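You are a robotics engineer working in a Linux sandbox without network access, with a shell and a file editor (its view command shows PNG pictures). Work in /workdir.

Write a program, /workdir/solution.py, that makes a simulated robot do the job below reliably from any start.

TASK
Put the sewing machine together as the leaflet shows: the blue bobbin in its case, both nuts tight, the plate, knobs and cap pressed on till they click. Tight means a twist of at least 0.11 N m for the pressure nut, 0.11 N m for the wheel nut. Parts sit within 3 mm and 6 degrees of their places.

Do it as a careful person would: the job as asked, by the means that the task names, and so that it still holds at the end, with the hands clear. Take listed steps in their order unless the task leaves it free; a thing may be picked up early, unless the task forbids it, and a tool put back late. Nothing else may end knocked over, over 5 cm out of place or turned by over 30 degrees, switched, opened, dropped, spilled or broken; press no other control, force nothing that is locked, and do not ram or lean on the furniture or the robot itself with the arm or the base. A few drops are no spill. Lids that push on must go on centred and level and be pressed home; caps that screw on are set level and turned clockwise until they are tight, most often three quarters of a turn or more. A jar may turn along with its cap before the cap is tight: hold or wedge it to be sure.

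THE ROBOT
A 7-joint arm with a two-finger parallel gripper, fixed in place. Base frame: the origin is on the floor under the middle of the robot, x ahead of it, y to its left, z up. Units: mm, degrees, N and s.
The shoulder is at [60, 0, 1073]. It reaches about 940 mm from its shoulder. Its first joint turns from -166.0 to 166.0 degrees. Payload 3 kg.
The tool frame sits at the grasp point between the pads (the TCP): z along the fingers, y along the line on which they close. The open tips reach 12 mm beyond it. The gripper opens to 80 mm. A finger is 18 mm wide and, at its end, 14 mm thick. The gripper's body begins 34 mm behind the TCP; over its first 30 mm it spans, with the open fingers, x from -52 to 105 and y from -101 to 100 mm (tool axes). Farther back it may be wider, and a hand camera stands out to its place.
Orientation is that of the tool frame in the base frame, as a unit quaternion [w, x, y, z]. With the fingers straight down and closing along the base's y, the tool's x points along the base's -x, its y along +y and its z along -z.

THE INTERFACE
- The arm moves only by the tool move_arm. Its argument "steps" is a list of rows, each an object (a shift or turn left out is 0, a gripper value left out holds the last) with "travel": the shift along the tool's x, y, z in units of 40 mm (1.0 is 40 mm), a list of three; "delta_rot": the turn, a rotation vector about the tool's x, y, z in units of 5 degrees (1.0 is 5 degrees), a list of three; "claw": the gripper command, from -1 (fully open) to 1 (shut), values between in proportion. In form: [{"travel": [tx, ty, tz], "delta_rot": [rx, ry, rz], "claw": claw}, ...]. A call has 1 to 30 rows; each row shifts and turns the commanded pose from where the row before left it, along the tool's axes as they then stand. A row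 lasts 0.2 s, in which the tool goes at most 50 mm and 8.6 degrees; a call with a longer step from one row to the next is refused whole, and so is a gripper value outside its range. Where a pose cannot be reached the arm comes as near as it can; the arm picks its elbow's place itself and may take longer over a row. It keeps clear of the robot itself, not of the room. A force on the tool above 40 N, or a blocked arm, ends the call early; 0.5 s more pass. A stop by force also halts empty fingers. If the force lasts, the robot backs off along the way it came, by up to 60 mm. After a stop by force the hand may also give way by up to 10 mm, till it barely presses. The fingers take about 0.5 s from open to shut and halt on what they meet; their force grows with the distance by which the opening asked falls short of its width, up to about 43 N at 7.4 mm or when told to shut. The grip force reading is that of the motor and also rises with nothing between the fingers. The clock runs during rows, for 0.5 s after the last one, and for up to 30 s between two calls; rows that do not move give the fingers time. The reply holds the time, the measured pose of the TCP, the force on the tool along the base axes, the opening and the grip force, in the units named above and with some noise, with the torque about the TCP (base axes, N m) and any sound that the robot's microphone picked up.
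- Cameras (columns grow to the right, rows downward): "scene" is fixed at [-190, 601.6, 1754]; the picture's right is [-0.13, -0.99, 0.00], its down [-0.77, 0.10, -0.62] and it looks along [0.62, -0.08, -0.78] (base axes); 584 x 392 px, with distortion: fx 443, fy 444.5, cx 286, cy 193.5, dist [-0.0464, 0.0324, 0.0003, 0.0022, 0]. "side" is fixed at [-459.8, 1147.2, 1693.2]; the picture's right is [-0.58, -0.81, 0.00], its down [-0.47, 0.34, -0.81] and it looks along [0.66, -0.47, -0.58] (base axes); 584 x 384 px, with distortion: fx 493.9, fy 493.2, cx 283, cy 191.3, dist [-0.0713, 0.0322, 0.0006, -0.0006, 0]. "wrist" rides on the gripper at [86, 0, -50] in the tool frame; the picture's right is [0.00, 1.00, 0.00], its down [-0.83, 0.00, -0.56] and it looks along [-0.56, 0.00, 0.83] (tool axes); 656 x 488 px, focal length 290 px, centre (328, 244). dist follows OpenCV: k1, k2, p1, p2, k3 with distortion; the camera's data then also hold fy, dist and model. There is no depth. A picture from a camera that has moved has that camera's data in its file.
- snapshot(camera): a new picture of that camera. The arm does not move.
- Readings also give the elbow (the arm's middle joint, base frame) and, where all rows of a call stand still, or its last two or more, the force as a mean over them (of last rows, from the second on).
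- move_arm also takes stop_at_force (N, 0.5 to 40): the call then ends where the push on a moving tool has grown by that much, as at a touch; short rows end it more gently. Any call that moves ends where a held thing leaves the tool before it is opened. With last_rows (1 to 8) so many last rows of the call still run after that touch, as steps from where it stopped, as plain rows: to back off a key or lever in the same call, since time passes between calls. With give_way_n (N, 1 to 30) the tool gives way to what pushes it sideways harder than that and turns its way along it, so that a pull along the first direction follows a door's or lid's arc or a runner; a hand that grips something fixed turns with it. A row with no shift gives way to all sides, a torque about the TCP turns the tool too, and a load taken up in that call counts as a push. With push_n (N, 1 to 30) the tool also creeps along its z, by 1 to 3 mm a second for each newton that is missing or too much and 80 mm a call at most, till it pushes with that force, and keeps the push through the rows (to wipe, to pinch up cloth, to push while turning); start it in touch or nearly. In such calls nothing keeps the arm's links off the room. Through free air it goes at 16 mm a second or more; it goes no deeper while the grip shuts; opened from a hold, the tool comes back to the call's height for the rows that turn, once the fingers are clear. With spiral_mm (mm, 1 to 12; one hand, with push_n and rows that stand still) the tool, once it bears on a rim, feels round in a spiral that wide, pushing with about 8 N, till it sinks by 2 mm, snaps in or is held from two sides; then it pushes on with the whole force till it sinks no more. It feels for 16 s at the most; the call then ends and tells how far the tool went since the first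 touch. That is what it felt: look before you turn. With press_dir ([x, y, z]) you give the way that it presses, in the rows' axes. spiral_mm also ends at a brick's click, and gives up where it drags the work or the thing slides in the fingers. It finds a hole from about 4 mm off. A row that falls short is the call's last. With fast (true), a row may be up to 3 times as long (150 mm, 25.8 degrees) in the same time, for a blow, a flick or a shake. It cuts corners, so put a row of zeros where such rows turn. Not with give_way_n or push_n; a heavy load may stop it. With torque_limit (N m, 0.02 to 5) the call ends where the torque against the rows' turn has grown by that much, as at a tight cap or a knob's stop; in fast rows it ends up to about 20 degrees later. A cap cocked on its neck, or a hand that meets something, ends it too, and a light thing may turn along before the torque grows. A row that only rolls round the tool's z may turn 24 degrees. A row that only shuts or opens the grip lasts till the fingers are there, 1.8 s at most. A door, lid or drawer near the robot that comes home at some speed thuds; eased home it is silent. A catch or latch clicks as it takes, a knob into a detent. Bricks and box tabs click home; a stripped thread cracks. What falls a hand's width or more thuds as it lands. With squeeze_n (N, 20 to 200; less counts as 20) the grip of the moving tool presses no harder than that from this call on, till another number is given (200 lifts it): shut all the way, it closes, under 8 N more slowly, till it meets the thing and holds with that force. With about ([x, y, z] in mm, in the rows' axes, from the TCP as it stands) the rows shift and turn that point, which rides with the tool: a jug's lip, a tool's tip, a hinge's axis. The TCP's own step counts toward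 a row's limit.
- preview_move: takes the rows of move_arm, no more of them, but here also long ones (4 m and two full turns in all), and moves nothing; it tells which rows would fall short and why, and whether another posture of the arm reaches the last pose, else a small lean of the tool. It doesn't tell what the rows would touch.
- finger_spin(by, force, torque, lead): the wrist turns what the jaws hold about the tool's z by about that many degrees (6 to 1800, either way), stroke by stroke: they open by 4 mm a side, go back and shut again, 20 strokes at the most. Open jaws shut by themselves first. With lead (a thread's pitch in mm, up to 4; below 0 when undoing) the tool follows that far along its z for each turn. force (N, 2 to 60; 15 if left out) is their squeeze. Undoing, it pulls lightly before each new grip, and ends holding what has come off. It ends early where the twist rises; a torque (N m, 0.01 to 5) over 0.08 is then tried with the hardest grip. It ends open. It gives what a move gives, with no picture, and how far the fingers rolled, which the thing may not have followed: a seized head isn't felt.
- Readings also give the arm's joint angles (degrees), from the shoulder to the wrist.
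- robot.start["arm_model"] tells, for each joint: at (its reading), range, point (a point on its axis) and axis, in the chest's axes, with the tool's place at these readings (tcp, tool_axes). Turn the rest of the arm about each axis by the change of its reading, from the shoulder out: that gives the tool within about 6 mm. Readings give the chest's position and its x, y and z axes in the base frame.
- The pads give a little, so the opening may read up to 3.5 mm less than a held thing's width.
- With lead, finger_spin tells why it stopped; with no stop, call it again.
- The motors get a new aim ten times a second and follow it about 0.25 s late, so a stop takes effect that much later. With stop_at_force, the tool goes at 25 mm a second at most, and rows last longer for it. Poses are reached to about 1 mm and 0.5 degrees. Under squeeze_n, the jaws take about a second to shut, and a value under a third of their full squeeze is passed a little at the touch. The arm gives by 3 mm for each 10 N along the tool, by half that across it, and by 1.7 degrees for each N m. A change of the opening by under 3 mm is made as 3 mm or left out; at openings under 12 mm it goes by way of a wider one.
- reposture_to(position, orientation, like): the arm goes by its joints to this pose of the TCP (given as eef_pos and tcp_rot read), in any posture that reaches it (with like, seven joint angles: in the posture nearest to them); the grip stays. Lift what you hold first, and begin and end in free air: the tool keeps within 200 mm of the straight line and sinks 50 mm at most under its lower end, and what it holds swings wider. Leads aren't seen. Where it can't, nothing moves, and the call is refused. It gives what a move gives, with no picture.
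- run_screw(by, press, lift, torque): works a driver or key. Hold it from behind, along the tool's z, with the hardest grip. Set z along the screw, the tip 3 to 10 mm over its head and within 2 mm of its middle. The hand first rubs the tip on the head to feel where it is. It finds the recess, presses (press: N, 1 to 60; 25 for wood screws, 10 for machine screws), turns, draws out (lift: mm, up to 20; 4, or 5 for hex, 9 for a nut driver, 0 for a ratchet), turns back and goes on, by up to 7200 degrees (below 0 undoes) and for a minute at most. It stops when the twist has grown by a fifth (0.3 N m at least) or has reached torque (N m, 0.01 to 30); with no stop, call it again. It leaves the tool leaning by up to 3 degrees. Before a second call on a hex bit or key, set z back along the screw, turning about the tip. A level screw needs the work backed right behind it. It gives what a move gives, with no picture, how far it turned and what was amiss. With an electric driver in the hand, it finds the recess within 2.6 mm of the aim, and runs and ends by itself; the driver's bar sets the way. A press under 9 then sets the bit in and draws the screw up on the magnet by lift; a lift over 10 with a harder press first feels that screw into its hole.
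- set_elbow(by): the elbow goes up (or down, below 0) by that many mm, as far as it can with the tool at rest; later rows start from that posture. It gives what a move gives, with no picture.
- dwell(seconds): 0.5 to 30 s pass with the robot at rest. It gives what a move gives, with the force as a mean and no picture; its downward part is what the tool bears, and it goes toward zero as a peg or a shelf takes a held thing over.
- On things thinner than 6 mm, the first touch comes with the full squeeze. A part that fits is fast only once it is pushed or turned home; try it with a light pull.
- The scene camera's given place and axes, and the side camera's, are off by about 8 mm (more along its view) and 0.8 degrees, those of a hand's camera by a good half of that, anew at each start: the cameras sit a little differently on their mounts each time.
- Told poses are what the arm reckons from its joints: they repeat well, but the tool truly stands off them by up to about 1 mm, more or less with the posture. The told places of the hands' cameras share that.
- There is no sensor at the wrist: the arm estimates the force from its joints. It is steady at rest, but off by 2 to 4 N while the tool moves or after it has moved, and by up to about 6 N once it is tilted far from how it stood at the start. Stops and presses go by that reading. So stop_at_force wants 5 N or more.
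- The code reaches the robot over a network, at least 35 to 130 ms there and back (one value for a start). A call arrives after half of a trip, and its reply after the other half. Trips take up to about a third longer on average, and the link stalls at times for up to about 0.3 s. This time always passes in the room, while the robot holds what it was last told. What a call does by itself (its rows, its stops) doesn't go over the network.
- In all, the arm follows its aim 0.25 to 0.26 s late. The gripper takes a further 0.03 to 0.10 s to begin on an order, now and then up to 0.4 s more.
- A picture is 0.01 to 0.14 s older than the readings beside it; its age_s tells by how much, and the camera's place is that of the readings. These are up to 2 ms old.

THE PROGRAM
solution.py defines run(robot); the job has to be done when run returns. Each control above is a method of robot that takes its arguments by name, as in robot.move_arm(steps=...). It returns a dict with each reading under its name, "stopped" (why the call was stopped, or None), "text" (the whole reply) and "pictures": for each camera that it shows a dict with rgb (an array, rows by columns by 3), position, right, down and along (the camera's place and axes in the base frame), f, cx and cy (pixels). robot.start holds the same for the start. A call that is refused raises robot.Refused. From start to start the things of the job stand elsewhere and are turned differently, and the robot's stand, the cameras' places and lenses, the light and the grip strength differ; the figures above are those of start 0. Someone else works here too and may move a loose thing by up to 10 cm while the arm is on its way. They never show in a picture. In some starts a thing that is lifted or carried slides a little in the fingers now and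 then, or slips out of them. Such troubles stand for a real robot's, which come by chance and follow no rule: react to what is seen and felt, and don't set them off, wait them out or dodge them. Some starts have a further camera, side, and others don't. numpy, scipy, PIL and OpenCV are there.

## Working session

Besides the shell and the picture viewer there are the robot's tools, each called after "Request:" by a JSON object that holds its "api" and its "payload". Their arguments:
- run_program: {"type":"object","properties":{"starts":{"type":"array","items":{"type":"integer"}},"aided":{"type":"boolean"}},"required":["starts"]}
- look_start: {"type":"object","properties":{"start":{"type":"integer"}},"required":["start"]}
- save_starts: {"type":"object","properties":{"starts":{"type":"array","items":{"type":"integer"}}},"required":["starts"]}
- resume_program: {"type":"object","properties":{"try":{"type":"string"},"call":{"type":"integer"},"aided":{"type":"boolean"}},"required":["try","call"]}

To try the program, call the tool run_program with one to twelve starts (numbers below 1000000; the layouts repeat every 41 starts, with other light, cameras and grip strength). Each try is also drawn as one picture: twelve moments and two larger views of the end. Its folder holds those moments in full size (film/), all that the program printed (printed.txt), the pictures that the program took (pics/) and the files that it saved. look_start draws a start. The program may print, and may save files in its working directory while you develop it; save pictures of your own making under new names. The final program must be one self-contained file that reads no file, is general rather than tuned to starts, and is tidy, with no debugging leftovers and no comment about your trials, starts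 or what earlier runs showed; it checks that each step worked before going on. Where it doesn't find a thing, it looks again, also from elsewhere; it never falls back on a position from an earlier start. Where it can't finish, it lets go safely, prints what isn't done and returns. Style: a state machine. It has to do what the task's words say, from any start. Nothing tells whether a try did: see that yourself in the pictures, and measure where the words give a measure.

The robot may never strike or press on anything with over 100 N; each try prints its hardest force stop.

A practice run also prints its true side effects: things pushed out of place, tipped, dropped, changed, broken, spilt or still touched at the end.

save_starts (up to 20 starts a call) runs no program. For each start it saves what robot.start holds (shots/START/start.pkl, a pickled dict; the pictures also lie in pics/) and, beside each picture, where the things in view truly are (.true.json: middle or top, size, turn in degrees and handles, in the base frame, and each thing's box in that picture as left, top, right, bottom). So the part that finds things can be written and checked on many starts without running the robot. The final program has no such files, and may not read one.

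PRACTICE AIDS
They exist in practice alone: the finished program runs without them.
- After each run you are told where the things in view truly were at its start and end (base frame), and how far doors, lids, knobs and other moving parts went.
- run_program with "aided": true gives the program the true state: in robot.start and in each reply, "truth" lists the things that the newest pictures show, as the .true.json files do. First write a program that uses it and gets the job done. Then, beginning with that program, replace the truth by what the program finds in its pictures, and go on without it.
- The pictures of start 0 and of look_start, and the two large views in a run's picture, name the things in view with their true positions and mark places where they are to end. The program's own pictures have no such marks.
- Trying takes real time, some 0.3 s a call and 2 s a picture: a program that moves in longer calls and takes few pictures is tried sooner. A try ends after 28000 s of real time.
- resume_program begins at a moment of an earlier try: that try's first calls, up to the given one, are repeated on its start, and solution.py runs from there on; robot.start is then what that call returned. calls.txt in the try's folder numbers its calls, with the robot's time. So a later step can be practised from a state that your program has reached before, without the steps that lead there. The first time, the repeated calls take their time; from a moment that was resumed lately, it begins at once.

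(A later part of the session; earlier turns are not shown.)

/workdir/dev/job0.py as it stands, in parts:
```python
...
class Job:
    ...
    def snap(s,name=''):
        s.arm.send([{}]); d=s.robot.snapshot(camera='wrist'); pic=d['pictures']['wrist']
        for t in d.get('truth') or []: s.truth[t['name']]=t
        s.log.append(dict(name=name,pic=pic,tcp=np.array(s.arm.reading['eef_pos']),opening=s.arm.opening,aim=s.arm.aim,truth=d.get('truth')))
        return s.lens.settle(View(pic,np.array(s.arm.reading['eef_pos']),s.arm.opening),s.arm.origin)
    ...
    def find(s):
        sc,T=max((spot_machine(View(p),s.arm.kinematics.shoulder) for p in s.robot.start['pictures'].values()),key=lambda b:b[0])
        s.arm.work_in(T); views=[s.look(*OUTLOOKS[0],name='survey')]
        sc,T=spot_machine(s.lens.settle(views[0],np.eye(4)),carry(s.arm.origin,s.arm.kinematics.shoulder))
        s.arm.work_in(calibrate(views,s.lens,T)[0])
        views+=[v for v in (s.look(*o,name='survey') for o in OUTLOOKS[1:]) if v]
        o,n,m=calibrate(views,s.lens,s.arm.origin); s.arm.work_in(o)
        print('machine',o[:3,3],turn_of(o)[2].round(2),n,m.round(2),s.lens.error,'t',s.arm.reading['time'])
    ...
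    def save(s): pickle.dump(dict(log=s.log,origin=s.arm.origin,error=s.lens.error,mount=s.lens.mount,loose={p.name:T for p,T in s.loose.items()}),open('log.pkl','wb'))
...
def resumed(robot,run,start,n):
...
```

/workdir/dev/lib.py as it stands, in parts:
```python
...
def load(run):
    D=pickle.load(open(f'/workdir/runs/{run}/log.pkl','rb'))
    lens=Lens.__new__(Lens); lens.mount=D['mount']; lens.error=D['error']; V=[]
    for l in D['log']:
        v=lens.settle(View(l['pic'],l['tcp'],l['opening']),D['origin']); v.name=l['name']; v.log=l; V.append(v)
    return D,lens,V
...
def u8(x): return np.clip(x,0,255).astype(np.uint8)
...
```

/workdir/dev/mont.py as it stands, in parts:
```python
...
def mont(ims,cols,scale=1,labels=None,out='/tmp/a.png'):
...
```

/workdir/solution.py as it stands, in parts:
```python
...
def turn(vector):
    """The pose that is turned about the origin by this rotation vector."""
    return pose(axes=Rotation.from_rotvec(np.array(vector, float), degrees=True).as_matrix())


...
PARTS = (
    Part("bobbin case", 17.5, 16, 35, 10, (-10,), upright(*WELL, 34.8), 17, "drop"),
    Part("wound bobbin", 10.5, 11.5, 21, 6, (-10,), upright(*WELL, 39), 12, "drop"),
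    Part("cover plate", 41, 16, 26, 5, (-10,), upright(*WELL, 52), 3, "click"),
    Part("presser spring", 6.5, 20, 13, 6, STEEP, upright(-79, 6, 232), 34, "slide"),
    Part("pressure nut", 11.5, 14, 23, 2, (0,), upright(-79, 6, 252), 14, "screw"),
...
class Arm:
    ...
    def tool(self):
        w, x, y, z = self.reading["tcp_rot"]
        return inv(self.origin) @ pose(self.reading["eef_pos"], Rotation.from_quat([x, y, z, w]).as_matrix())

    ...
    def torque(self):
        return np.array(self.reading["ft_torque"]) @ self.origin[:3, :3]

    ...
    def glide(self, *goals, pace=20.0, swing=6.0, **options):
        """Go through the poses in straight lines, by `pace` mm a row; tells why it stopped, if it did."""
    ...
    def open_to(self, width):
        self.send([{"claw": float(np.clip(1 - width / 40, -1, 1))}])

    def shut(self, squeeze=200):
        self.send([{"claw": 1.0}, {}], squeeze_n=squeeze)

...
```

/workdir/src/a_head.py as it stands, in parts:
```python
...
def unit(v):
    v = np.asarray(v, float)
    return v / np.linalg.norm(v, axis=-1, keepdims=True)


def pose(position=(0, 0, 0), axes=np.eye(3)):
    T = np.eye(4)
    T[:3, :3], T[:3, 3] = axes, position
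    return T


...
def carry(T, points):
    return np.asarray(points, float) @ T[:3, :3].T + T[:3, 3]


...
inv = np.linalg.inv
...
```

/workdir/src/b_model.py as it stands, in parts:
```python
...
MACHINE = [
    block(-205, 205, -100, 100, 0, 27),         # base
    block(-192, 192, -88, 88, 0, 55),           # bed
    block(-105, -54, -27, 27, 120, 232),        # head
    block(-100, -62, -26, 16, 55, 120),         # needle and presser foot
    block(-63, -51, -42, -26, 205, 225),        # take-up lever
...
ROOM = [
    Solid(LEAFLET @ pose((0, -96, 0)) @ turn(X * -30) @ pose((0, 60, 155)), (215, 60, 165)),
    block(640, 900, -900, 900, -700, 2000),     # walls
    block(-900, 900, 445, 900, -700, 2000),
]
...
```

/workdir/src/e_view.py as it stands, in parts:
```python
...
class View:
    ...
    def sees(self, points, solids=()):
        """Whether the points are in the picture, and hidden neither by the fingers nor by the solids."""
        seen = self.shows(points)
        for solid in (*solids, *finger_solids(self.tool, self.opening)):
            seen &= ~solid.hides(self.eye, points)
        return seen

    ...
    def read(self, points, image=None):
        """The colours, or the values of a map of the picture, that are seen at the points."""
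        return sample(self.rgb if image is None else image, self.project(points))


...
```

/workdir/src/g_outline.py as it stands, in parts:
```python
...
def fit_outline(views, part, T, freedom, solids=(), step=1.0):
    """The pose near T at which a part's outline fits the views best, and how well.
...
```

```bash
cd /workdir && cat > dev/p6.py <<'EOF'
def run(robot):
    J=resumed(robot,'012_start29',29,4); A=J.arm; p=PARTS[4]
    def tr():
        J.snap('x'); t=J.truth[p.name]; return t['centre'][2],t['yaw']
    print({k:v for k,v in J.truth[p.name].items()})
    try:
      print(tr(),A.tool[:3,3],A.joints)
      for k in range(6):
        r=A.reading=robot.finger_spin(by=180,force=15,torque=0.06,lead=1); print(k,[l for l in r['text'].split('\n') if l.split(':')[0] not in ('eef_pos','tcp_rot','ft_force','elbow','chest position','chest axes','joint angles','gripper_force','grip_width')],r['stopped'],tr())
        if r['stopped']: break
      A.aim=A.tool
      for sq in (20,200):
        A.glide(A.aim@turn(Z*-60)); A.shut(sq); print('grip',A.reading['gripper_force'],tr())
        for k in range(15):
            A.glide(A.aim@turn(Z*4)); print('  ',k,A.torque[2].round(3),A.reading.get('heard'),tr())
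        A.open_to(32); print('open',A.torque[2].round(3),tr())
      for tq in (0.12,0.2,0.3):
        r=A.reading=robot.finger_spin(by=180,force=15,torque=tq,lead=1); print(tq,[l for l in r['text'].split('\n') if l.split(':')[0] not in ('eef_pos','tcp_rot','ft_force','elbow','chest position','chest axes','joint angles','gripper_force','grip_width')],r['stopped'],tr())
    finally: pass
EOF
cat src/[a-y]_*.py dev/job0.py dev/p6.py > solution.py
```

```text
(no output)
```

Request:
{"api": "resume_program", "payload": {"try": "012_start29", "call": 198, "aided": true}}

```text
start 29: the program ran to its end; ended at 495 s after 119 calls; force stops 0; side effects: none; picture: runs/015_start29/film.png
truly, at the start (base frame, mm): bobbin case middle [111.0, 360.0, 738.0], turned -5.0 degrees; wound bobbin middle [43.0, 579.0, 736.0], turned 116.0 degrees; presser spring middle [17.0, 494.0, 740.0], turned 130.0 degrees; hand wheel middle [698.0, 269.0, 748.0], turned 89.0 degrees; thread reel middle [304.0, 189.0, 752.0], turned 18.0 degrees; empty bobbin middle [185.0, 579.0, 736.0], turned -3.0 degrees; cover plate middle [147.0, 722.0, 738.0], turned -73.0 degrees; pressure nut middle [124.0, 432.0, 737.0], turned -156.0 degrees; tension knob middle [230.0, 372.0, 740.0], turned -144.0 degrees; stitch knob middle [441.0, 73.0, 741.0], turned -133.0 degrees; wheel nut middle [464.0, 153.0, 738.0], turned 49.0 degrees; reel cap middle [626.0, 91.0, 737.0], turned -171.0 degrees; sewing machine middle [403.0, 410.0, 872.0], turned -45.0 degrees
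truly, at the end (base frame, mm): bobbin case middle [286.0, 510.0, 773.0], turned -120.0 degrees; wound bobbin middle [285.0, 511.0, 775.0], turned 30.0 degrees; presser spring middle [351.0, 470.0, 972.0], turned 120.0 degrees; hand wheel middle [698.0, 269.0, 748.0], turned 89.0 degrees; thread reel middle [304.0, 189.0, 752.0], turned 18.0 degrees; empty bobbin middle [185.0, 579.0, 736.0], turned -3.0 degrees; cover plate middle [286.0, 510.0, 790.0], turned 135.0 degrees; pressure nut middle [352.0, 470.0, 989.0], turned 170.0 degrees; tension knob middle [230.0, 372.0, 740.0], turned -144.0 degrees; stitch knob middle [441.0, 73.0, 741.0], turned -133.0 degrees; wheel nut middle [464.0, 153.0, 738.0], turned 49.0 degrees; reel cap middle [626.0, 91.0, 737.0], turned -171.0 degrees; sewing machine middle [403.0, 410.0, 872.0], turned -45.0 degrees; leaflet middle [352.0, 830.0, 863.0], turned -31.0 degrees
{'name': 'pressure nut', 'centre': [352.0, 470.0, 989.0], 'size': [23.0, 23.0, 14.0], 'yaw': -162.0, 'tilt': 0, 'foot_top_z': [982.0, 996.0]}
(989.0, -164.0) [-78.67   6.14 265.79] [ 33.3   6.2  25.3 123.4  -3.7  50.6  46.6]
0 ['time: 382.8', 'mean force: [1.41, 0.55, 1.29]', 'ft_torque: [-0.14, 0.19, -0.09]', 'fingers rolled: 1.0', 'strokes: 2', 'stopped: the twist at the wrist rose to the torque asked for'] the twist at the wrist rose to the torque asked for (989.0, -163.0)
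grip 19.6 (989.0, -163.0)
   0 0.13 None (989.0, -165.0)
   1 0.08 None (989.0, -169.0)
   2 0.25 None (989.0, -172.0)
   3 0.3 None (989.0, -175.0)
   4 0.18 None (989.0, -178.0)
   5 0.27 None (989.0, 179.0)
   6 0.42 None (989.0, 176.0)
   7 0.36 None (989.0, 175.0)
   8 0.16 None (989.0, 175.0)
   9 0.16 None (989.0, 175.0)
   10 0.13 None (989.0, 175.0)
   11 0.27 None (989.0, 175.0)
   12 0.05 None (989.0, 175.0)
   13 0.2 None (989.0, 175.0)
   14 0.21 None (989.0, 175.0)
open 0.23 (989.0, 175.0)
grip 25.2 (989.0, 175.0)
   0 0.33 None (989.0, 172.0)
   1 0.07 None (989.0, 172.0)
   2 0.26 None (989.0, 172.0)
   3 0.2 None (989.0, 172.0)
   4 0.1 None (989.0, 172.0)
   5 0.24 None (989.0, 172.0)
   6 0.16 None (989.0, 172.0)
   7 0.3 None (989.0, 172.0)
   8 0.38 None (989.0, 171.0)
   9 0.07 None (989.0, 171.0)
   10 0.0 None (989.0, 171.0)
   11 0.17 None (989.0, 171.0)
   12 0.06 None (989.0, 171.0)
   13 0.11 None (989.0, 171.0)
   14 0.04 None (989.0, 171.0)
open -0.06 (989.0, 171.0)
0.12 ['time: 463.8', 'mean force: [1.63, 1.88, 1.46]', 'ft_torque: [-0.05, 0.19, 0.25]', 'fingers rolled: 0.0', 'strokes: 2', 'stopped: the twist at the wrist rose to the torque asked for'] the twist at the wrist rose to the torque asked for (989.0, 171.0)
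0.2 ['time: 475.4', 'mean force: [2.98, 2.69, 0.53]', 'ft_torque: [-0.2, 0.14, -0.03]', 'fingers rolled: 1.0', 'strokes: 2', 'stopped: the twist at the wrist rose to the torque asked for'] the twist at the wrist rose to the torque asked for (989.0, 170.0)
0.3 ['time: 493.8', 'mean force: [2.33, 0.95, 1.12]', 'ft_torque: [-0.03, 0.15, 0.02]', 'fingers rolled: 180.0', 'strokes: 2'] None (989.0, 170.0)
```

```bash
cd /workdir && cut -c1-420 runs/015_start29/printed.txt | head -12
```

```text
{'name': 'pressure nut', 'centre': [352.0, 470.0, 989.0], 'size': [23.0, 23.0, 14.0], 'yaw': -162.0, 'tilt': 0, 'foot_top_z': [982.0, 996.0]}
(989.0, -164.0) [-78.67   6.14 265.79] [ 33.3   6.2  25.3 123.4  -3.7  50.6  46.6]
0 ['time: 382.8', 'mean force: [1.41, 0.55, 1.29]', 'ft_torque: [-0.14, 0.19, -0.09]', 'fingers rolled: 1.0', 'strokes: 2', 'stopped: the twist at the wrist rose to the torque asked for'] the twist at the wrist rose to the torque asked for (989.0, -163.0)
grip 19.6 (989.0, -163.0)
   0 0.13 None (989.0, -165.0)
   1 0.08 None (989.0, -169.0)
   2 0.25 None (989.0, -172.0)
   3 0.3 None (989.0, -175.0)
   4 0.18 None (989.0, -178.0)
   5 0.27 None (989.0, 179.0)
   6 0.42 None (989.0, 176.0)
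   7 0.36 None (989.0, 175.0)
```

```bash
cd /workdir && cat dev/mont.py dev/truthlay.py; cat > /tmp/v.py <<'EOF'
exec(open('/workdir/dev/lib.py').read())
D,lens,V=load('012_start29')
S=[v for v in V if v.name=='survey']
mont([u8(v.rgb) for v in S],3,'/tmp/a.png') if False else None
ims=[cv2.resize(u8(v.rgb),None,fx=.8,fy=.8) for v in S]; ims+= [ims[0]*0]*(9-len(ims))
cv2.imwrite('/tmp/a.png',np.vstack([np.hstack(ims[i:i+3]) for i in (0,3,6)])[...,::-1])
EOF
python3 /tmp/v.py
```

```text
import pickle,sys
from PIL import Image, ImageDraw
def mont(ims,cols,scale=1,labels=None,out='/tmp/a.png'):
    ims=[Image.fromarray(i) if not isinstance(i,Image.Image) else i for i in ims]
    W=int(max(i.size[0] for i in ims)*scale);H=int(max(i.size[1] for i in ims)*scale)
    M=Image.new('RGB',(W*cols,H*((len(ims)+cols-1)//cols))); D=ImageDraw.Draw(M)
    for k,i in enumerate(ims):
        M.paste(i.resize((int(i.size[0]*scale),int(i.size[1]*scale)),Image.BICUBIC),((k%cols)*W,(k//cols)*H))
        if labels: D.text(((k%cols)*W+3,(k//cols)*H+3),str(labels[k]),fill=(255,255,0))
    M.save(out)
import glob,json,pickle
LAY=pickle.load(open('/workdir/dev/lay.pkl','rb'))
def layout(s):
    st=pickle.load(open(f'/workdir/shots/{s}/start.pkl','rb'))
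    th={}
    for f in glob.glob(f'/workdir/shots/{s}/pics/*.true.json'):
        for t in json.load(open(f))['things']: th[t['name']]=t
    c,yaw=LAY[s%41]
    if 'sewing machine' in th: c=th['sewing machine']['centre']; yaw=th['sewing machine']['yaw']
    M=pose((c[0],c[1],730))@turn(Z*yaw)
    loose={p:inv(M)@pose((*th[p.name]['centre'][:2],730))@turn(Z*th[p.name]['yaw']) for p in PARTS if p.name in th}
    return st,M,loose
```

View /tmp/a.png

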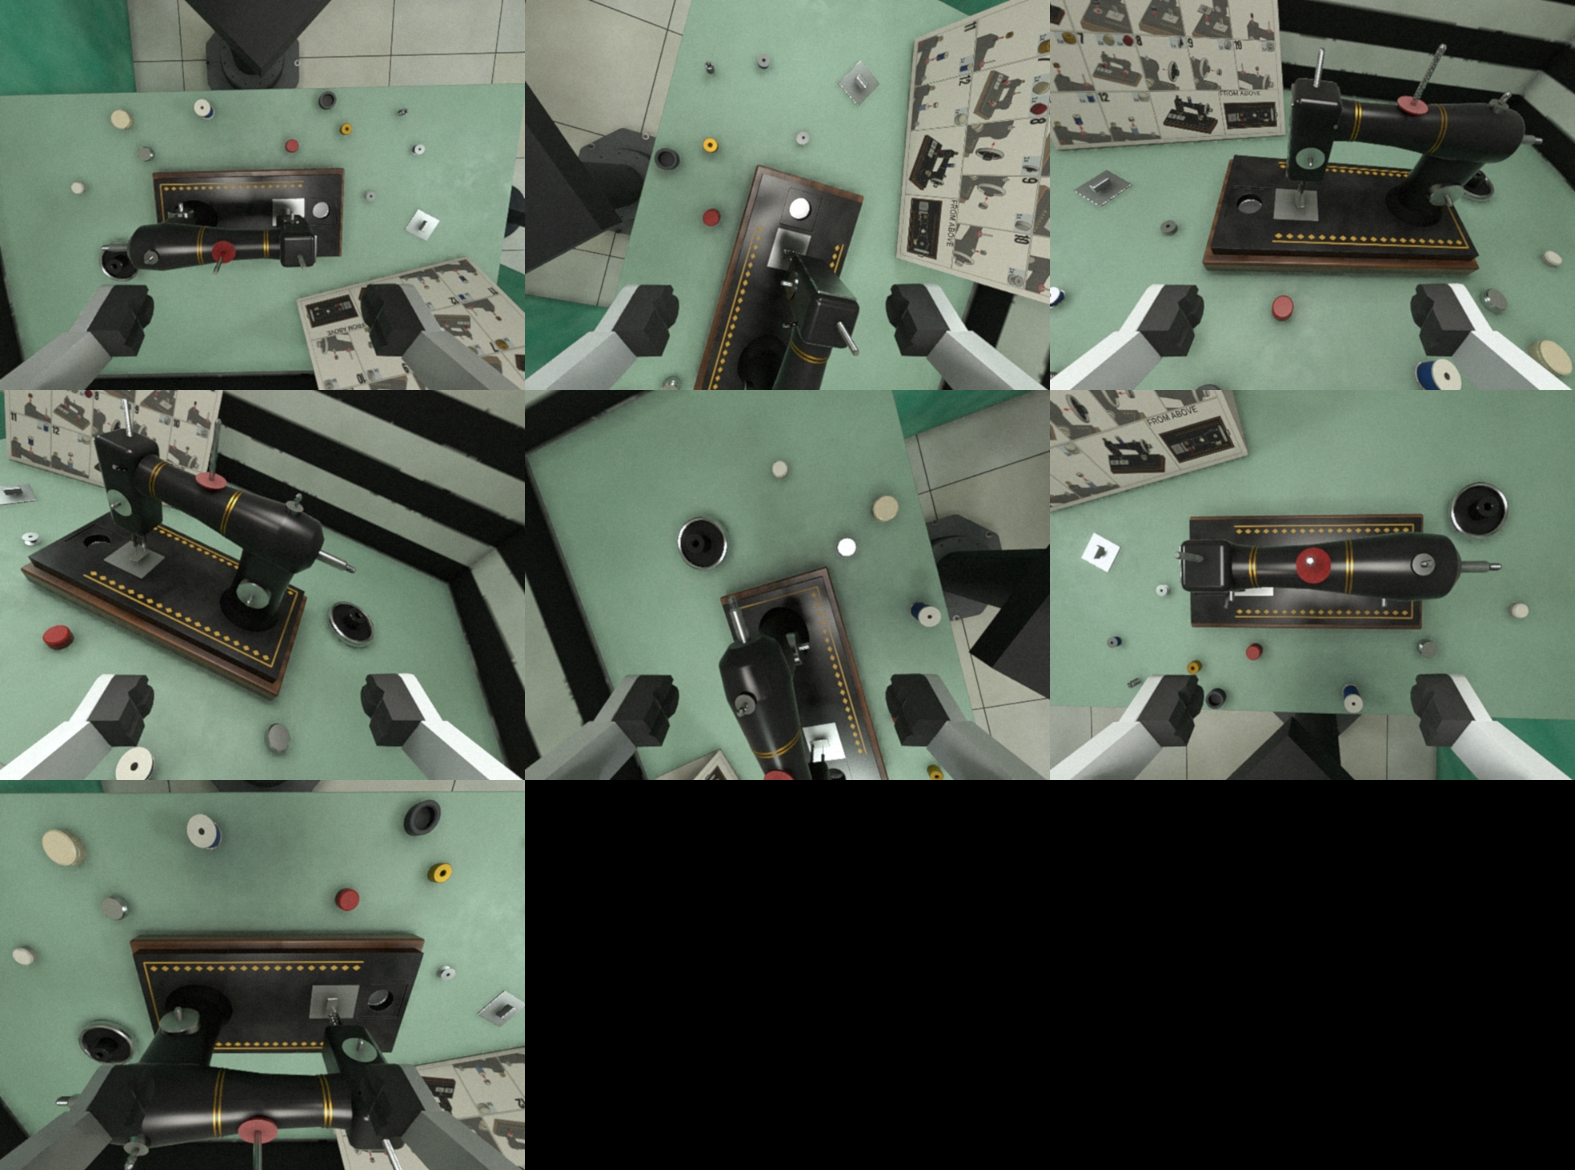

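```bash
cd /workdir && cat >> dev/lib.py <<'EOF'
def truth_of(D,first=True):
    th={}
    for l in D['log']:
        if first and l['name']!='survey': continue
        for t in l.get('truth') or []: th[t['name']]=t
    out={}
    for p in PARTS:
        if p.name in th:
            t=th[p.name]; T=inv(D['origin'])@pose(t['centre'])@turn(Z*t['yaw']); T[2,3]=0; out[p]=T
    return out
EOF
cat > /tmp/v.py <<'EOF'
exec(open('/workdir/dev/lib.py').read())
res={p.name:[] for p in PARTS}; ims=[]
for run in ('010_start0','010_start10','010_start24','012_start29'):
    D,lens,V=load(run); S=[v for v in V if v.name=='survey']; L=truth_of(D)
    print(run,len(S),len(L))
    for p,T in L.items():
        T,sc=fit_outline(S,p,T,(3,3,0,0,0,3*(p.radius==41)),MACHINE)
        tops=[];fl=[];k=0
        for v in S:
            if not v.sees(carry(T,[Z*p.height/2]),MACHINE+ROOM[:1]).all(): continue
            a=np.linspace(0,2*np.pi,24,endpoint=False); ring=np.column_stack([np.cos(a),np.sin(a),0*a])
            tab=np.median(v.read(carry(T,ring*(p.radius+14))),0)
            r,z={'cover plate':(21,3),'hand wheel':(30,12),'bobbin case':(15,16),'presser spring':(5.5,19)}.get(p.name,(p.radius*.62,p.height))
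            top=np.median(v.read(carry(T,ring*r+Z*z)),0); tops.append(np.log((top+6)/(tab+6)))
            e=carry(inv(T),v.eye); near=ring[ring@unit(e)>.3]
            if len(near)>3: fl.append(np.log((np.median(v.read(carry(T,near*p.radius*.93+Z*p.height*.4)),0)+6)/(tab+6)))
        f=lambda c: np.median([[x[0]-x[1],x[2]-x[1],x[1]] for x in c],0) if c else np.zeros(3)
        res[p.name].append((f(tops),f(fl),len(tops),sc,np.ptp([x[1] for x in tops])))
    print(tab,np.log(tab/tab[1]))
for n,r in res.items():
    print(n)
    for t,f,k,sc,sp in r: print('    ',t,f,k,round(sc,2),round(sp,2))
EOF
python3 /tmp/v.py
```

```text
Traceback (most recent call last):
  File "/tmp/v.py", line 4, in <module>
    D,lens,V=load(run); S=[v for v in V if v.name=='survey']; L=truth_of(D)
             ~~~~^^^^^
  File "<string>", line 7, in load
FileNotFoundError: [Errno 2] No such file or directory: '/workdir/runs/010_start0/log.pkl'
```

```bash
cd /workdir && cat runs/010_start0/printed.txt | tail -5; cat > dev/p7.py <<'EOF'
def run(robot):
    J=Job(robot)
    try: J.find()
    finally: J.save()
EOF
cat src/[a-y]_*.py dev/job0.py dev/p7.py > solution.py
```

```text
    for corner in self.route(q, obstacles):
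                  ~~~~~~~~~~^^^^^^^^^^^^^^
  File "solution.py", line 436, in route
    raise Trouble("no free way for the arm")
<run_path>.Trouble: no free way for the arm
```

Request:
{"api": "run_program", "payload": {"starts": [0,3,4,5,9,17,23,25,27,39,40,12], "aided": true}}

```text
start 0: the program ran to its end; ended at 50 s after 36 calls; force stops 0; side effects: none; picture: runs/016_start0/film.png
truly, at the start (base frame, mm): bobbin case middle [292.0, 506.0, 738.0], turned 52.0 degrees; wound bobbin middle [357.0, 508.0, 736.0], turned 32.0 degrees; presser spring middle [187.0, 576.0, 740.0], turned 41.0 degrees; hand wheel middle [828.0, 159.0, 748.0], turned -29.0 degrees; thread reel middle [633.0, 150.0, 752.0], turned 4.0 degrees; empty bobbin middle [491.0, 400.0, 736.0], turned -78.0 degrees; cover plate middle [294.0, 794.0, 738.0], turned 25.0 degrees; pressure nut middle [351.0, 685.0, 737.0], turned -92.0 degrees; tension knob middle [479.0, 270.0, 740.0], turned -180.0 degrees; stitch knob middle [572.0, 266.0, 741.0], turned 140.0 degrees; wheel nut middle [662.0, 219.0, 738.0], turned -129.0 degrees; reel cap middle [792.0, 295.0, 737.0], turned -56.0 degrees
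truly, at the end (base frame, mm): bobbin case middle [292.0, 506.0, 738.0], turned 52.0 degrees; wound bobbin middle [357.0, 508.0, 736.0], turned 32.0 degrees; presser spring middle [187.0, 576.0, 740.0], turned 41.0 degrees; hand wheel middle [828.0, 159.0, 748.0], turned -29.0 degrees; thread reel middle [633.0, 150.0, 752.0], turned 4.0 degrees; empty bobbin middle [491.0, 400.0, 736.0], turned -78.0 degrees; cover plate middle [294.0, 794.0, 738.0], turned 25.0 degrees; pressure nut middle [351.0, 685.0, 737.0], turned -92.0 degrees; tension knob middle [479.0, 270.0, 740.0], turned -180.0 degrees; stitch knob middle [572.0, 266.0, 741.0], turned 140.0 degrees; wheel nut middle [662.0, 219.0, 738.0], turned -129.0 degrees; reel cap middle [792.0, 295.0, 737.0], turned -56.0 degrees; sewing machine middle [580.0, 516.0, 872.0], turned -45.0 degrees
machine [580.67 515.89 729.91] -44.92 6 0.09 [-2.36 -2.46 -0.54 -0.36  0.02 -0.73  0.02 -0.03 -0.02] t 50.4

start 3: the program ran to its end; ended at 35 s after 28 calls; force stops 0; side effects: none; picture: runs/016_start3/film.png
truly, at the start (base frame, mm): bobbin case middle [244.0, 542.0, 738.0], turned 1.0 degrees; wound bobbin middle [252.0, 834.0, 736.0], turned -106.0 degrees; presser spring middle [365.0, 404.0, 740.0], turned -1.0 degrees; hand wheel middle [746.0, 434.0, 748.0], turned 172.0 degrees; thread reel middle [132.0, 601.0, 752.0], turned -80.0 degrees; empty bobbin middle [190.0, 568.0, 736.0], turned 99.0 degrees; cover plate middle [89.0, 780.0, 738.0], turned -163.0 degrees; pressure nut middle [210.0, 773.0, 737.0], turned -165.0 degrees; tension knob middle [518.0, 364.0, 740.0], turned -97.0 degrees; stitch knob middle [290.0, 477.0, 741.0], turned 7.0 degrees; wheel nut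 middle [498.0, 253.0, 738.0], turned 147.0 degrees; reel cap middle [426.0, 397.0, 737.0], turned 86.0 degrees
truly, at the end (base frame, mm): bobbin case middle [244.0, 542.0, 738.0], turned 1.0 degrees; wound bobbin middle [252.0, 834.0, 736.0], turned -106.0 degrees; presser spring middle [365.0, 404.0, 740.0], turned -1.0 degrees; hand wheel middle [746.0, 434.0, 748.0], turned 172.0 degrees; thread reel middle [132.0, 601.0, 752.0], turned -80.0 degrees; empty bobbin middle [190.0, 568.0, 736.0], turned 99.0 degrees; cover plate middle [89.0, 780.0, 738.0], turned -163.0 degrees; pressure nut middle [210.0, 773.0, 737.0], turned -165.0 degrees; tension knob middle [518.0, 364.0, 740.0], turned -97.0 degrees; stitch knob middle [290.0, 477.0, 741.0], turned 7.0 degrees; wheel nut middle [498.0, 253.0, 738.0], turned 147.0 degrees; reel cap middle [426.0, 397.0, 737.0], turned 86.0 degrees; sewing machine middle [403.0, 622.0, 872.0], turned -45.0 degrees
machine [403.68 621.4  730.31] -44.83 5 0.07 [-1.22 -1.55  1.42 -0.12 -0.04 -0.04 -0.06  0.03  0.16] t 34.9

start 4: the program ran to its end; ended at 46 s after 33 calls; force stops 0; side effects: none; picture: runs/016_start4/film.png
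truly, at the start (base frame, mm): bobbin case middle [361.0, 628.0, 738.0], turned -174.0 degrees; wound bobbin middle [318.0, 764.0, 736.0], turned -93.0 degrees; presser spring middle [318.0, 361.0, 740.0], turned -171.0 degrees; hand wheel middle [798.0, 69.0, 748.0], turned 139.0 degrees; thread reel middle [452.0, 225.0, 752.0], turned -82.0 degrees; empty bobbin middle [234.0, 390.0, 736.0], turned -113.0 degrees; cover plate middle [179.0, 601.0, 738.0], turned 44.0 degrees; pressure nut middle [228.0, 521.0, 737.0], turned -88.0 degrees; tension knob middle [525.0, 146.0, 740.0], turned -56.0 degrees; stitch knob middle [413.0, 318.0, 741.0], turned 11.0 degrees; wheel nut middle [776.0, 390.0, 738.0], turned 99.0 degrees; reel cap middle [671.0, 180.0, 737.0], turned 51.0 degrees
truly, at the end (base frame, mm): bobbin case middle [361.0, 628.0, 738.0], turned -174.0 degrees; wound bobbin middle [318.0, 764.0, 736.0], turned -93.0 degrees; presser spring middle [318.0, 361.0, 740.0], turned -171.0 degrees; hand wheel middle [798.0, 69.0, 748.0], turned 139.0 degrees; thread reel middle [452.0, 225.0, 752.0], turned -82.0 degrees; empty bobbin middle [234.0, 390.0, 736.0], turned -113.0 degrees; cover plate middle [179.0, 601.0, 738.0], turned 44.0 degrees; pressure nut middle [228.0, 521.0, 737.0], turned -88.0 degrees; tension knob middle [525.0, 146.0, 740.0], turned -56.0 degrees; stitch knob middle [413.0, 318.0, 741.0], turned 11.0 degrees; wheel nut middle [776.0, 390.0, 738.0], turned 99.0 degrees; reel cap middle [671.0, 180.0, 737.0], turned 51.0 degrees; sewing machine middle [544.0, 410.0, 872.0], turned -45.0 degrees
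machine [545.   409.83 730.41] -44.96 6 0.08 [-0.55 -3.95 -0.58 -0.4   0.31 -0.44  0.06  0.03  0.08] t 45.4

start 5: the program ran to its end; ended at 50 s after 34 calls; force stops 0; side effects: none; picture: runs/016_start5/film.png
truly, at the start (base frame, mm): bobbin case middle [278.0, 824.0, 738.0], turned -41.0 degrees; wound bobbin middle [264.0, 535.0, 736.0], turned 56.0 degrees; presser spring middle [212.0, 591.0, 740.0], turned -161.0 degrees; hand wheel middle [843.0, 374.0, 748.0], turned -39.0 degrees; thread reel middle [371.0, 428.0, 752.0], turned 46.0 degrees; empty bobbin middle [334.0, 749.0, 736.0], turned 77.0 degrees; cover plate middle [249.0, 665.0, 738.0], turned 20.0 degrees; pressure nut middle [345.0, 700.0, 737.0], turned -145.0 degrees; tension knob middle [381.0, 501.0, 740.0], turned 171.0 degrees; stitch knob middle [451.0, 400.0, 741.0], turned 158.0 degrees; wheel nut middle [648.0, 222.0, 738.0], turned 107.0 degrees; reel cap middle [723.0, 348.0, 737.0], turned -108.0 degrees
truly, at the end (base frame, mm): bobbin case middle [278.0, 824.0, 738.0], turned -41.0 degrees; wound bobbin middle [264.0, 535.0, 736.0], turned 56.0 degrees; presser spring middle [212.0, 591.0, 740.0], turned -161.0 degrees; hand wheel middle [843.0, 374.0, 748.0], turned -39.0 degrees; thread reel middle [371.0, 428.0, 752.0], turned 46.0 degrees; empty bobbin middle [334.0, 749.0, 736.0], turned 77.0 degrees; cover plate middle [249.0, 665.0, 738.0], turned 20.0 degrees; pressure nut middle [345.0, 700.0, 737.0], turned -145.0 degrees; tension knob middle [381.0, 501.0, 740.0], turned 171.0 degrees; stitch knob middle [451.0, 400.0, 741.0], turned 158.0 degrees; wheel nut middle [648.0, 222.0, 738.0], turned 107.0 degrees; reel cap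 middle [723.0, 348.0, 737.0], turned -108.0 degrees; sewing machine middle [544.0, 552.0, 872.0], turned -45.0 degrees
machine [545.04 551.25 730.36] -44.95 7 0.06 [ 1.31 -5.93  0.02 -0.2  -0.52  0.25  0.02 -0.01  0.05] t 50.0

start 9: the program ran to its end; ended at 45 s after 32 calls; force stops 0; side effects: none; picture: runs/016_start9/film.png
truly, at the start (base frame, mm): bobbin case middle [583.0, 436.0, 738.0], turned -144.0 degrees; wound bobbin middle [541.0, 256.0, 736.0], turned -89.0 degrees; presser spring middle [617.0, 110.0, 740.0], turned 149.0 degrees; hand wheel middle [895.0, -282.0, 748.0], turned 143.0 degrees; thread reel middle [560.0, -266.0, 752.0], turned -130.0 degrees; empty bobbin middle [824.0, 342.0, 736.0], turned 3.0 degrees; cover plate middle [697.0, 418.0, 738.0], turned -95.0 degrees; pressure nut middle [594.0, -81.0, 737.0], turned 94.0 degrees; tension knob middle [637.0, 173.0, 740.0], turned -43.0 degrees; stitch knob middle [574.0, 175.0, 741.0], turned 160.0 degrees; wheel nut middle [576.0, 64.0, 738.0], turned 119.0 degrees; reel cap middle [658.0, -263.0, 737.0], turned 87.0 degrees
truly, at the end (base frame, mm): bobbin case middle [583.0, 436.0, 738.0], turned -144.0 degrees; wound bobbin middle [541.0, 256.0, 736.0], turned -89.0 degrees; presser spring middle [617.0, 110.0, 740.0], turned 149.0 degrees; hand wheel middle [895.0, -282.0, 748.0], turned 143.0 degrees; thread reel middle [560.0, -266.0, 752.0], turned -130.0 degrees; empty bobbin middle [824.0, 342.0, 736.0], turned 3.0 degrees; cover plate middle [697.0, 418.0, 738.0], turned -95.0 degrees; pressure nut middle [594.0, -81.0, 737.0], turned 94.0 degrees; tension knob middle [637.0, 173.0, 740.0], turned -43.0 degrees; stitch knob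 middle [574.0, 175.0, 741.0], turned 160.0 degrees; wheel nut middle [576.0, 64.0, 738.0], turned 119.0 degrees; reel cap middle [658.0, -263.0, 737.0], turned 87.0 degrees; sewing machine middle [775.0, 55.0, 872.0], turned -90.0 degrees
machine [775.35  53.62 730.48] -90.05 7 0.12 [-4.24  2.29 10.04  0.26 -0.12  0.01  0.09 -0.1  -0.06] t 45.2

start 17: the program ran to its end; ended at 48 s after 34 calls; force stops 0; side effects: none; picture: runs/016_start17/film.png
truly, at the start (base frame, mm): bobbin case middle [320.0, 490.0, 738.0], turned -63.0 degrees; wound bobbin middle [367.0, 787.0, 736.0], turned 55.0 degrees; presser spring middle [282.0, 765.0, 740.0], turned -152.0 degrees; hand wheel middle [758.0, 227.0, 748.0], turned -77.0 degrees; thread reel middle [711.0, 349.0, 752.0], turned 37.0 degrees; empty bobbin middle [307.0, 726.0, 736.0], turned -145.0 degrees; cover plate middle [172.0, 601.0, 738.0], turned 61.0 degrees; pressure nut middle [232.0, 771.0, 737.0], turned 54.0 degrees; tension knob middle [261.0, 524.0, 740.0], turned 105.0 degrees; stitch knob middle [363.0, 417.0, 741.0], turned 144.0 degrees; wheel nut middle [494.0, 277.0, 738.0], turned -87.0 degrees; reel cap middle [566.0, 199.0, 737.0], turned 63.0 degrees
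truly, at the end (base frame, mm): bobbin case middle [320.0, 490.0, 738.0], turned -63.0 degrees; wound bobbin middle [367.0, 787.0, 736.0], turned 55.0 degrees; presser spring middle [282.0, 765.0, 740.0], turned -152.0 degrees; hand wheel middle [758.0, 227.0, 748.0], turned -77.0 degrees; thread reel middle [711.0, 349.0, 752.0], turned 37.0 degrees; empty bobbin middle [307.0, 726.0, 736.0], turned -145.0 degrees; cover plate middle [172.0, 601.0, 738.0], turned 61.0 degrees; pressure nut middle [232.0, 771.0, 737.0], turned 54.0 degrees; tension knob middle [261.0, 524.0, 740.0], turned 105.0 degrees; stitch knob middle [363.0, 417.0, 741.0], turned 144.0 degrees; wheel nut middle [494.0, 277.0, 738.0], turned -87.0 degrees; reel cap middle [566.0, 199.0, 737.0], turned 63.0 degrees; sewing machine middle [474.0, 552.0, 872.0], turned -45.0 degrees
machine [475.05 552.12 728.34] -45.0 7 0.16 [-3.08 -5.7  -2.01 -0.56  0.41  0.43  0.06 -0.   -0.05] t 47.7

start 23: the program ran to its end; ended at 38 s after 29 calls; force stops 0; side effects: none; picture: runs/016_start23/film.png
truly, at the start (base frame, mm): bobbin case middle [5.0, 715.0, 738.0], turned -84.0 degrees; wound bobbin middle [164.0, 833.0, 736.0], turned -132.0 degrees; presser spring middle [142.0, 775.0, 740.0], turned -70.0 degrees; hand wheel middle [690.0, 472.0, 748.0], turned -66.0 degrees; thread reel middle [521.0, 379.0, 752.0], turned 65.0 degrees; empty bobbin middle [135.0, 728.0, 736.0], turned 13.0 degrees; cover plate middle [58.0, 790.0, 738.0], turned 16.0 degrees; pressure nut middle [367.0, 392.0, 737.0], turned 175.0 degrees; tension knob middle [168.0, 579.0, 740.0], turned -69.0 degrees; stitch knob middle [313.0, 489.0, 741.0], turned -74.0 degrees; wheel nut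 middle [539.0, 248.0, 738.0], turned 149.0 degrees; reel cap middle [437.0, 342.0, 737.0], turned 14.0 degrees; sewing machine middle [403.0, 622.0, 872.0], turned -45.0 degrees
truly, at the end (base frame, mm): bobbin case middle [5.0, 715.0, 738.0], turned -84.0 degrees; wound bobbin middle [164.0, 833.0, 736.0], turned -132.0 degrees; presser spring middle [142.0, 775.0, 740.0], turned -70.0 degrees; hand wheel middle [690.0, 472.0, 748.0], turned -66.0 degrees; thread reel middle [521.0, 379.0, 752.0], turned 65.0 degrees; empty bobbin middle [135.0, 728.0, 736.0], turned 13.0 degrees; cover plate middle [58.0, 790.0, 738.0], turned 16.0 degrees; pressure nut middle [367.0, 392.0, 737.0], turned 175.0 degrees; tension knob middle [168.0, 579.0, 740.0], turned -69.0 degrees; stitch knob middle [313.0, 489.0, 741.0], turned -74.0 degrees; wheel nut middle [539.0, 248.0, 738.0], turned 149.0 degrees; reel cap middle [437.0, 342.0, 737.0], turned 14.0 degrees; sewing machine middle [403.0, 622.0, 872.0], turned -45.0 degrees
machine [404.24 621.58 730.45] -45.04 6 0.08 [-4.17 -4.13  1.34  0.48  0.55 -0.   -0.06 -0.02  0.03] t 37.5

start 25: the program ran to its end; ended at 49 s after 34 calls; force stops 0; side effects: none; picture: runs/016_start25/film.png
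truly, at the start (base frame, mm): bobbin case middle [277.0, 667.0, 738.0], turned 66.0 degrees; wound bobbin middle [215.0, 689.0, 736.0], turned 139.0 degrees; presser spring middle [331.0, 507.0, 740.0], turned -59.0 degrees; hand wheel middle [872.0, 214.0, 748.0], turned -55.0 degrees; thread reel middle [487.0, 301.0, 752.0], turned -152.0 degrees; empty bobbin middle [408.0, 698.0, 736.0], turned -7.0 degrees; cover plate middle [356.0, 423.0, 738.0], turned -124.0 degrees; pressure nut middle [265.0, 529.0, 737.0], turned -31.0 degrees; tension knob middle [446.0, 371.0, 740.0], turned 0.0 degrees; stitch knob middle [595.0, 207.0, 741.0], turned -85.0 degrees; wheel nut middle [836.0, 39.0, 738.0], turned 49.0 degrees; reel cap middle [513.0, 196.0, 737.0], turned 132.0 degrees
truly, at the end (base frame, mm): bobbin case middle [277.0, 667.0, 738.0], turned 66.0 degrees; wound bobbin middle [215.0, 689.0, 736.0], turned 139.0 degrees; presser spring middle [331.0, 507.0, 740.0], turned -59.0 degrees; hand wheel middle [872.0, 214.0, 748.0], turned -55.0 degrees; thread reel middle [487.0, 301.0, 752.0], turned -152.0 degrees; empty bobbin middle [408.0, 698.0, 736.0], turned -7.0 degrees; cover plate middle [356.0, 423.0, 738.0], turned -124.0 degrees; pressure nut middle [265.0, 529.0, 737.0], turned -31.0 degrees; tension knob middle [446.0, 371.0, 740.0], turned 0.0 degrees; stitch knob middle [595.0, 207.0, 741.0], turned -85.0 degrees; wheel nut middle [836.0, 39.0, 738.0], turned 49.0 degrees; reel cap middle [513.0, 196.0, 737.0], turned 132.0 degrees; sewing machine middle [580.0, 446.0, 872.0], turned -45.0 degrees
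machine [580.2  444.76 730.35] -44.98 6 0.09 [ 0.88 -3.39  4.9  -0.47  0.1   0.7   0.01  0.   -0.01] t 48.6

start 27: the program ran to its end; ended at 36 s after 28 calls; force stops 0; side effects: none; picture: runs/016_start27/film.png
truly, at the start (base frame, mm): bobbin case middle [83.0, 648.0, 738.0], turned -155.0 degrees; wound bobbin middle [267.0, 353.0, 736.0], turned 88.0 degrees; presser spring middle [581.0, 267.0, 740.0], turned 134.0 degrees; hand wheel middle [775.0, 374.0, 748.0], turned 51.0 degrees; thread reel middle [451.0, 162.0, 752.0], turned -127.0 degrees; empty bobbin middle [183.0, 664.0, 736.0], turned -43.0 degrees; cover plate middle [257.0, 766.0, 738.0], turned -45.0 degrees; pressure nut middle [208.0, 543.0, 737.0], turned -94.0 degrees; tension knob middle [260.0, 481.0, 740.0], turned 26.0 degrees; stitch knob middle [542.0, 150.0, 741.0], turned -49.0 degrees; wheel nut middle [524.0, 221.0, 738.0], turned -135.0 degrees; reel cap middle [328.0, 304.0, 737.0], turned -102.0 degrees
truly, at the end (base frame, mm): bobbin case middle [83.0, 648.0, 738.0], turned -155.0 degrees; wound bobbin middle [267.0, 353.0, 736.0], turned 88.0 degrees; presser spring middle [581.0, 267.0, 740.0], turned 134.0 degrees; hand wheel middle [775.0, 374.0, 748.0], turned 51.0 degrees; thread reel middle [451.0, 162.0, 752.0], turned -127.0 degrees; empty bobbin middle [183.0, 664.0, 736.0], turned -43.0 degrees; cover plate middle [257.0, 766.0, 738.0], turned -45.0 degrees; pressure nut middle [208.0, 543.0, 737.0], turned -94.0 degrees; tension knob middle [260.0, 481.0, 740.0], turned 26.0 degrees; stitch knob middle [542.0, 150.0, 741.0], turned -49.0 degrees; wheel nut middle [524.0, 221.0, 738.0], turned -135.0 degrees; reel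 cap middle [328.0, 304.0, 737.0], turned -102.0 degrees; sewing machine middle [438.0, 516.0, 872.0], turned -45.0 degrees
machine [438.76 515.41 729.43] -44.96 7 0.11 [-0.18  6.02  9.53 -0.75  0.3  -0.42  0.04  0.    0.1 ] t 36.3

start 39: the program ran to its end; ended at 41 s after 30 calls; force stops 0; side effects: none; picture: runs/016_start39/film.png
truly, at the start (base frame, mm): bobbin case middle [336.0, 382.0, 738.0], turned -131.0 degrees; wound bobbin middle [667.0, 392.0, 736.0], turned 75.0 degrees; presser spring middle [425.0, 325.0, 740.0], turned -179.0 degrees; hand wheel middle [611.0, -292.0, 748.0], turned 124.0 degrees; thread reel middle [387.0, -186.0, 752.0], turned -103.0 degrees; empty bobbin middle [462.0, 500.0, 736.0], turned -151.0 degrees; cover plate middle [519.0, 393.0, 738.0], turned -89.0 degrees; pressure nut middle [421.0, -62.0, 737.0], turned -73.0 degrees; tension knob middle [448.0, -152.0, 740.0], turned -29.0 degrees; stitch knob middle [399.0, 100.0, 741.0], turned 72.0 degrees; wheel nut middle [491.0, -213.0, 738.0], turned 30.0 degrees; reel cap middle [392.0, -110.0, 737.0], turned -162.0 degrees
truly, at the end (base frame, mm): bobbin case middle [336.0, 382.0, 738.0], turned -131.0 degrees; wound bobbin middle [667.0, 392.0, 736.0], turned 75.0 degrees; presser spring middle [425.0, 325.0, 740.0], turned -179.0 degrees; hand wheel middle [611.0, -292.0, 748.0], turned 124.0 degrees; thread reel middle [387.0, -186.0, 752.0], turned -103.0 degrees; empty bobbin middle [462.0, 500.0, 736.0], turned -151.0 degrees; cover plate middle [519.0, 393.0, 738.0], turned -89.0 degrees; pressure nut middle [421.0, -62.0, 737.0], turned -73.0 degrees; tension knob middle [448.0, -152.0, 740.0], turned -29.0 degrees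; stitch knob middle [399.0, 100.0, 741.0], turned 72.0 degrees; wheel nut middle [491.0, -213.0, 738.0], turned 30.0 degrees; reel cap middle [392.0, -110.0, 737.0], turned -162.0 degrees; sewing machine middle [575.0, 105.0, 872.0], turned -90.0 degrees
machine [574.75 103.3  730.41] -90.07 7 0.09 [ 1.58  4.78  2.38 -0.09 -0.07 -0.41  0.01 -0.02  0.06] t 40.9

start 40: the program ran to its end; ended at 47 s after 33 calls; force stops 0; side effects: none; picture: runs/016_start40/film.png
truly, at the start (base frame, mm): bobbin case middle [131.0, 584.0, 738.0], turned 5.0 degrees; wound bobbin middle [312.0, 776.0, 736.0], turned 135.0 degrees; presser spring middle [292.0, 537.0, 740.0], turned -137.0 degrees; hand wheel middle [781.0, 180.0, 748.0], turned 0.0 degrees; thread reel middle [624.0, 133.0, 752.0], turned 116.0 degrees; empty bobbin middle [342.0, 503.0, 736.0], turned 149.0 degrees; cover plate middle [145.0, 758.0, 738.0], turned -64.0 degrees; pressure nut middle [240.0, 671.0, 737.0], turned -100.0 degrees; tension knob middle [345.0, 437.0, 740.0], turned 68.0 degrees; stitch knob middle [581.0, 186.0, 741.0], turned -97.0 degrees; wheel nut middle [524.0, 295.0, 738.0], turned -160.0 degrees; reel cap middle [675.0, 318.0, 737.0], turned -83.0 degrees; sewing machine middle [509.0, 516.0, 872.0], turned -45.0 degrees
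truly, at the end (base frame, mm): bobbin case middle [131.0, 584.0, 738.0], turned 5.0 degrees; wound bobbin middle [312.0, 776.0, 736.0], turned 135.0 degrees; presser spring middle [292.0, 537.0, 740.0], turned -137.0 degrees; hand wheel middle [781.0, 180.0, 748.0], turned 0.0 degrees; thread reel middle [624.0, 133.0, 752.0], turned 116.0 degrees; empty bobbin middle [342.0, 503.0, 736.0], turned 149.0 degrees; cover plate middle [145.0, 758.0, 738.0], turned -64.0 degrees; pressure nut middle [240.0, 671.0, 737.0], turned -100.0 degrees; tension knob middle [345.0, 437.0, 740.0], turned 68.0 degrees; stitch knob middle [581.0, 186.0, 741.0], turned -97.0 degrees; wheel nut middle [524.0, 295.0, 738.0], turned -160.0 degrees; reel cap middle [675.0, 318.0, 737.0], turned -83.0 degrees; sewing machine middle [509.0, 516.0, 872.0], turned -45.0 degrees
machine [509.7  516.59 728.35] -44.88 7 0.17 [ 0.35 -0.68 -6.13  0.36 -0.05  0.5   0.05  0.04  0.02] t 46.4

start 12: the program ran to its end; ended at 37 s after 30 calls; force stops 0; side effects: none; picture: runs/016_start12/film.png
truly, at the start (base frame, mm): bobbin case middle [205.0, 461.0, 738.0], turned -66.0 degrees; wound bobbin middle [281.0, 728.0, 736.0], turned 52.0 degrees; presser spring middle [27.0, 628.0, 740.0], turned -97.0 degrees; hand wheel middle [617.0, 240.0, 748.0], turned -89.0 degrees; thread reel middle [473.0, 146.0, 752.0], turned 48.0 degrees; empty bobbin middle [145.0, 647.0, 736.0], turned -1.0 degrees; cover plate middle [186.0, 715.0, 738.0], turned -167.0 degrees; pressure nut middle [74.0, 529.0, 737.0], turned 35.0 degrees; tension knob middle [190.0, 391.0, 740.0], turned 103.0 degrees; stitch knob middle [590.0, 62.0, 741.0], turned -167.0 degrees; wheel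 nut middle [525.0, 179.0, 738.0], turned 52.0 degrees; reel cap middle [360.0, 326.0, 737.0], turned 115.0 degrees
truly, at the end (base frame, mm): bobbin case middle [205.0, 461.0, 738.0], turned -66.0 degrees; wound bobbin middle [281.0, 728.0, 736.0], turned 52.0 degrees; presser spring middle [27.0, 628.0, 740.0], turned -97.0 degrees; hand wheel middle [617.0, 240.0, 748.0], turned -89.0 degrees; thread reel middle [473.0, 146.0, 752.0], turned 48.0 degrees; empty bobbin middle [145.0, 647.0, 736.0], turned -1.0 degrees; cover plate middle [186.0, 715.0, 738.0], turned -167.0 degrees; pressure nut middle [74.0, 529.0, 737.0], turned 35.0 degrees; tension knob middle [190.0, 391.0, 740.0], turned 103.0 degrees; stitch knob middle [590.0, 62.0, 741.0], turned -167.0 degrees; wheel nut middle [525.0, 179.0, 738.0], turned 52.0 degrees; reel cap middle [360.0, 326.0, 737.0], turned 115.0 degrees; sewing machine middle [403.0, 481.0, 872.0], turned -45.0 degrees
machine [403.76 480.03 730.28] -45.02 7 0.1 [ 0.33  3.44 -5.95 -0.07 -0.15  0.01  0.   -0.01 -0.06] t 36.7
```

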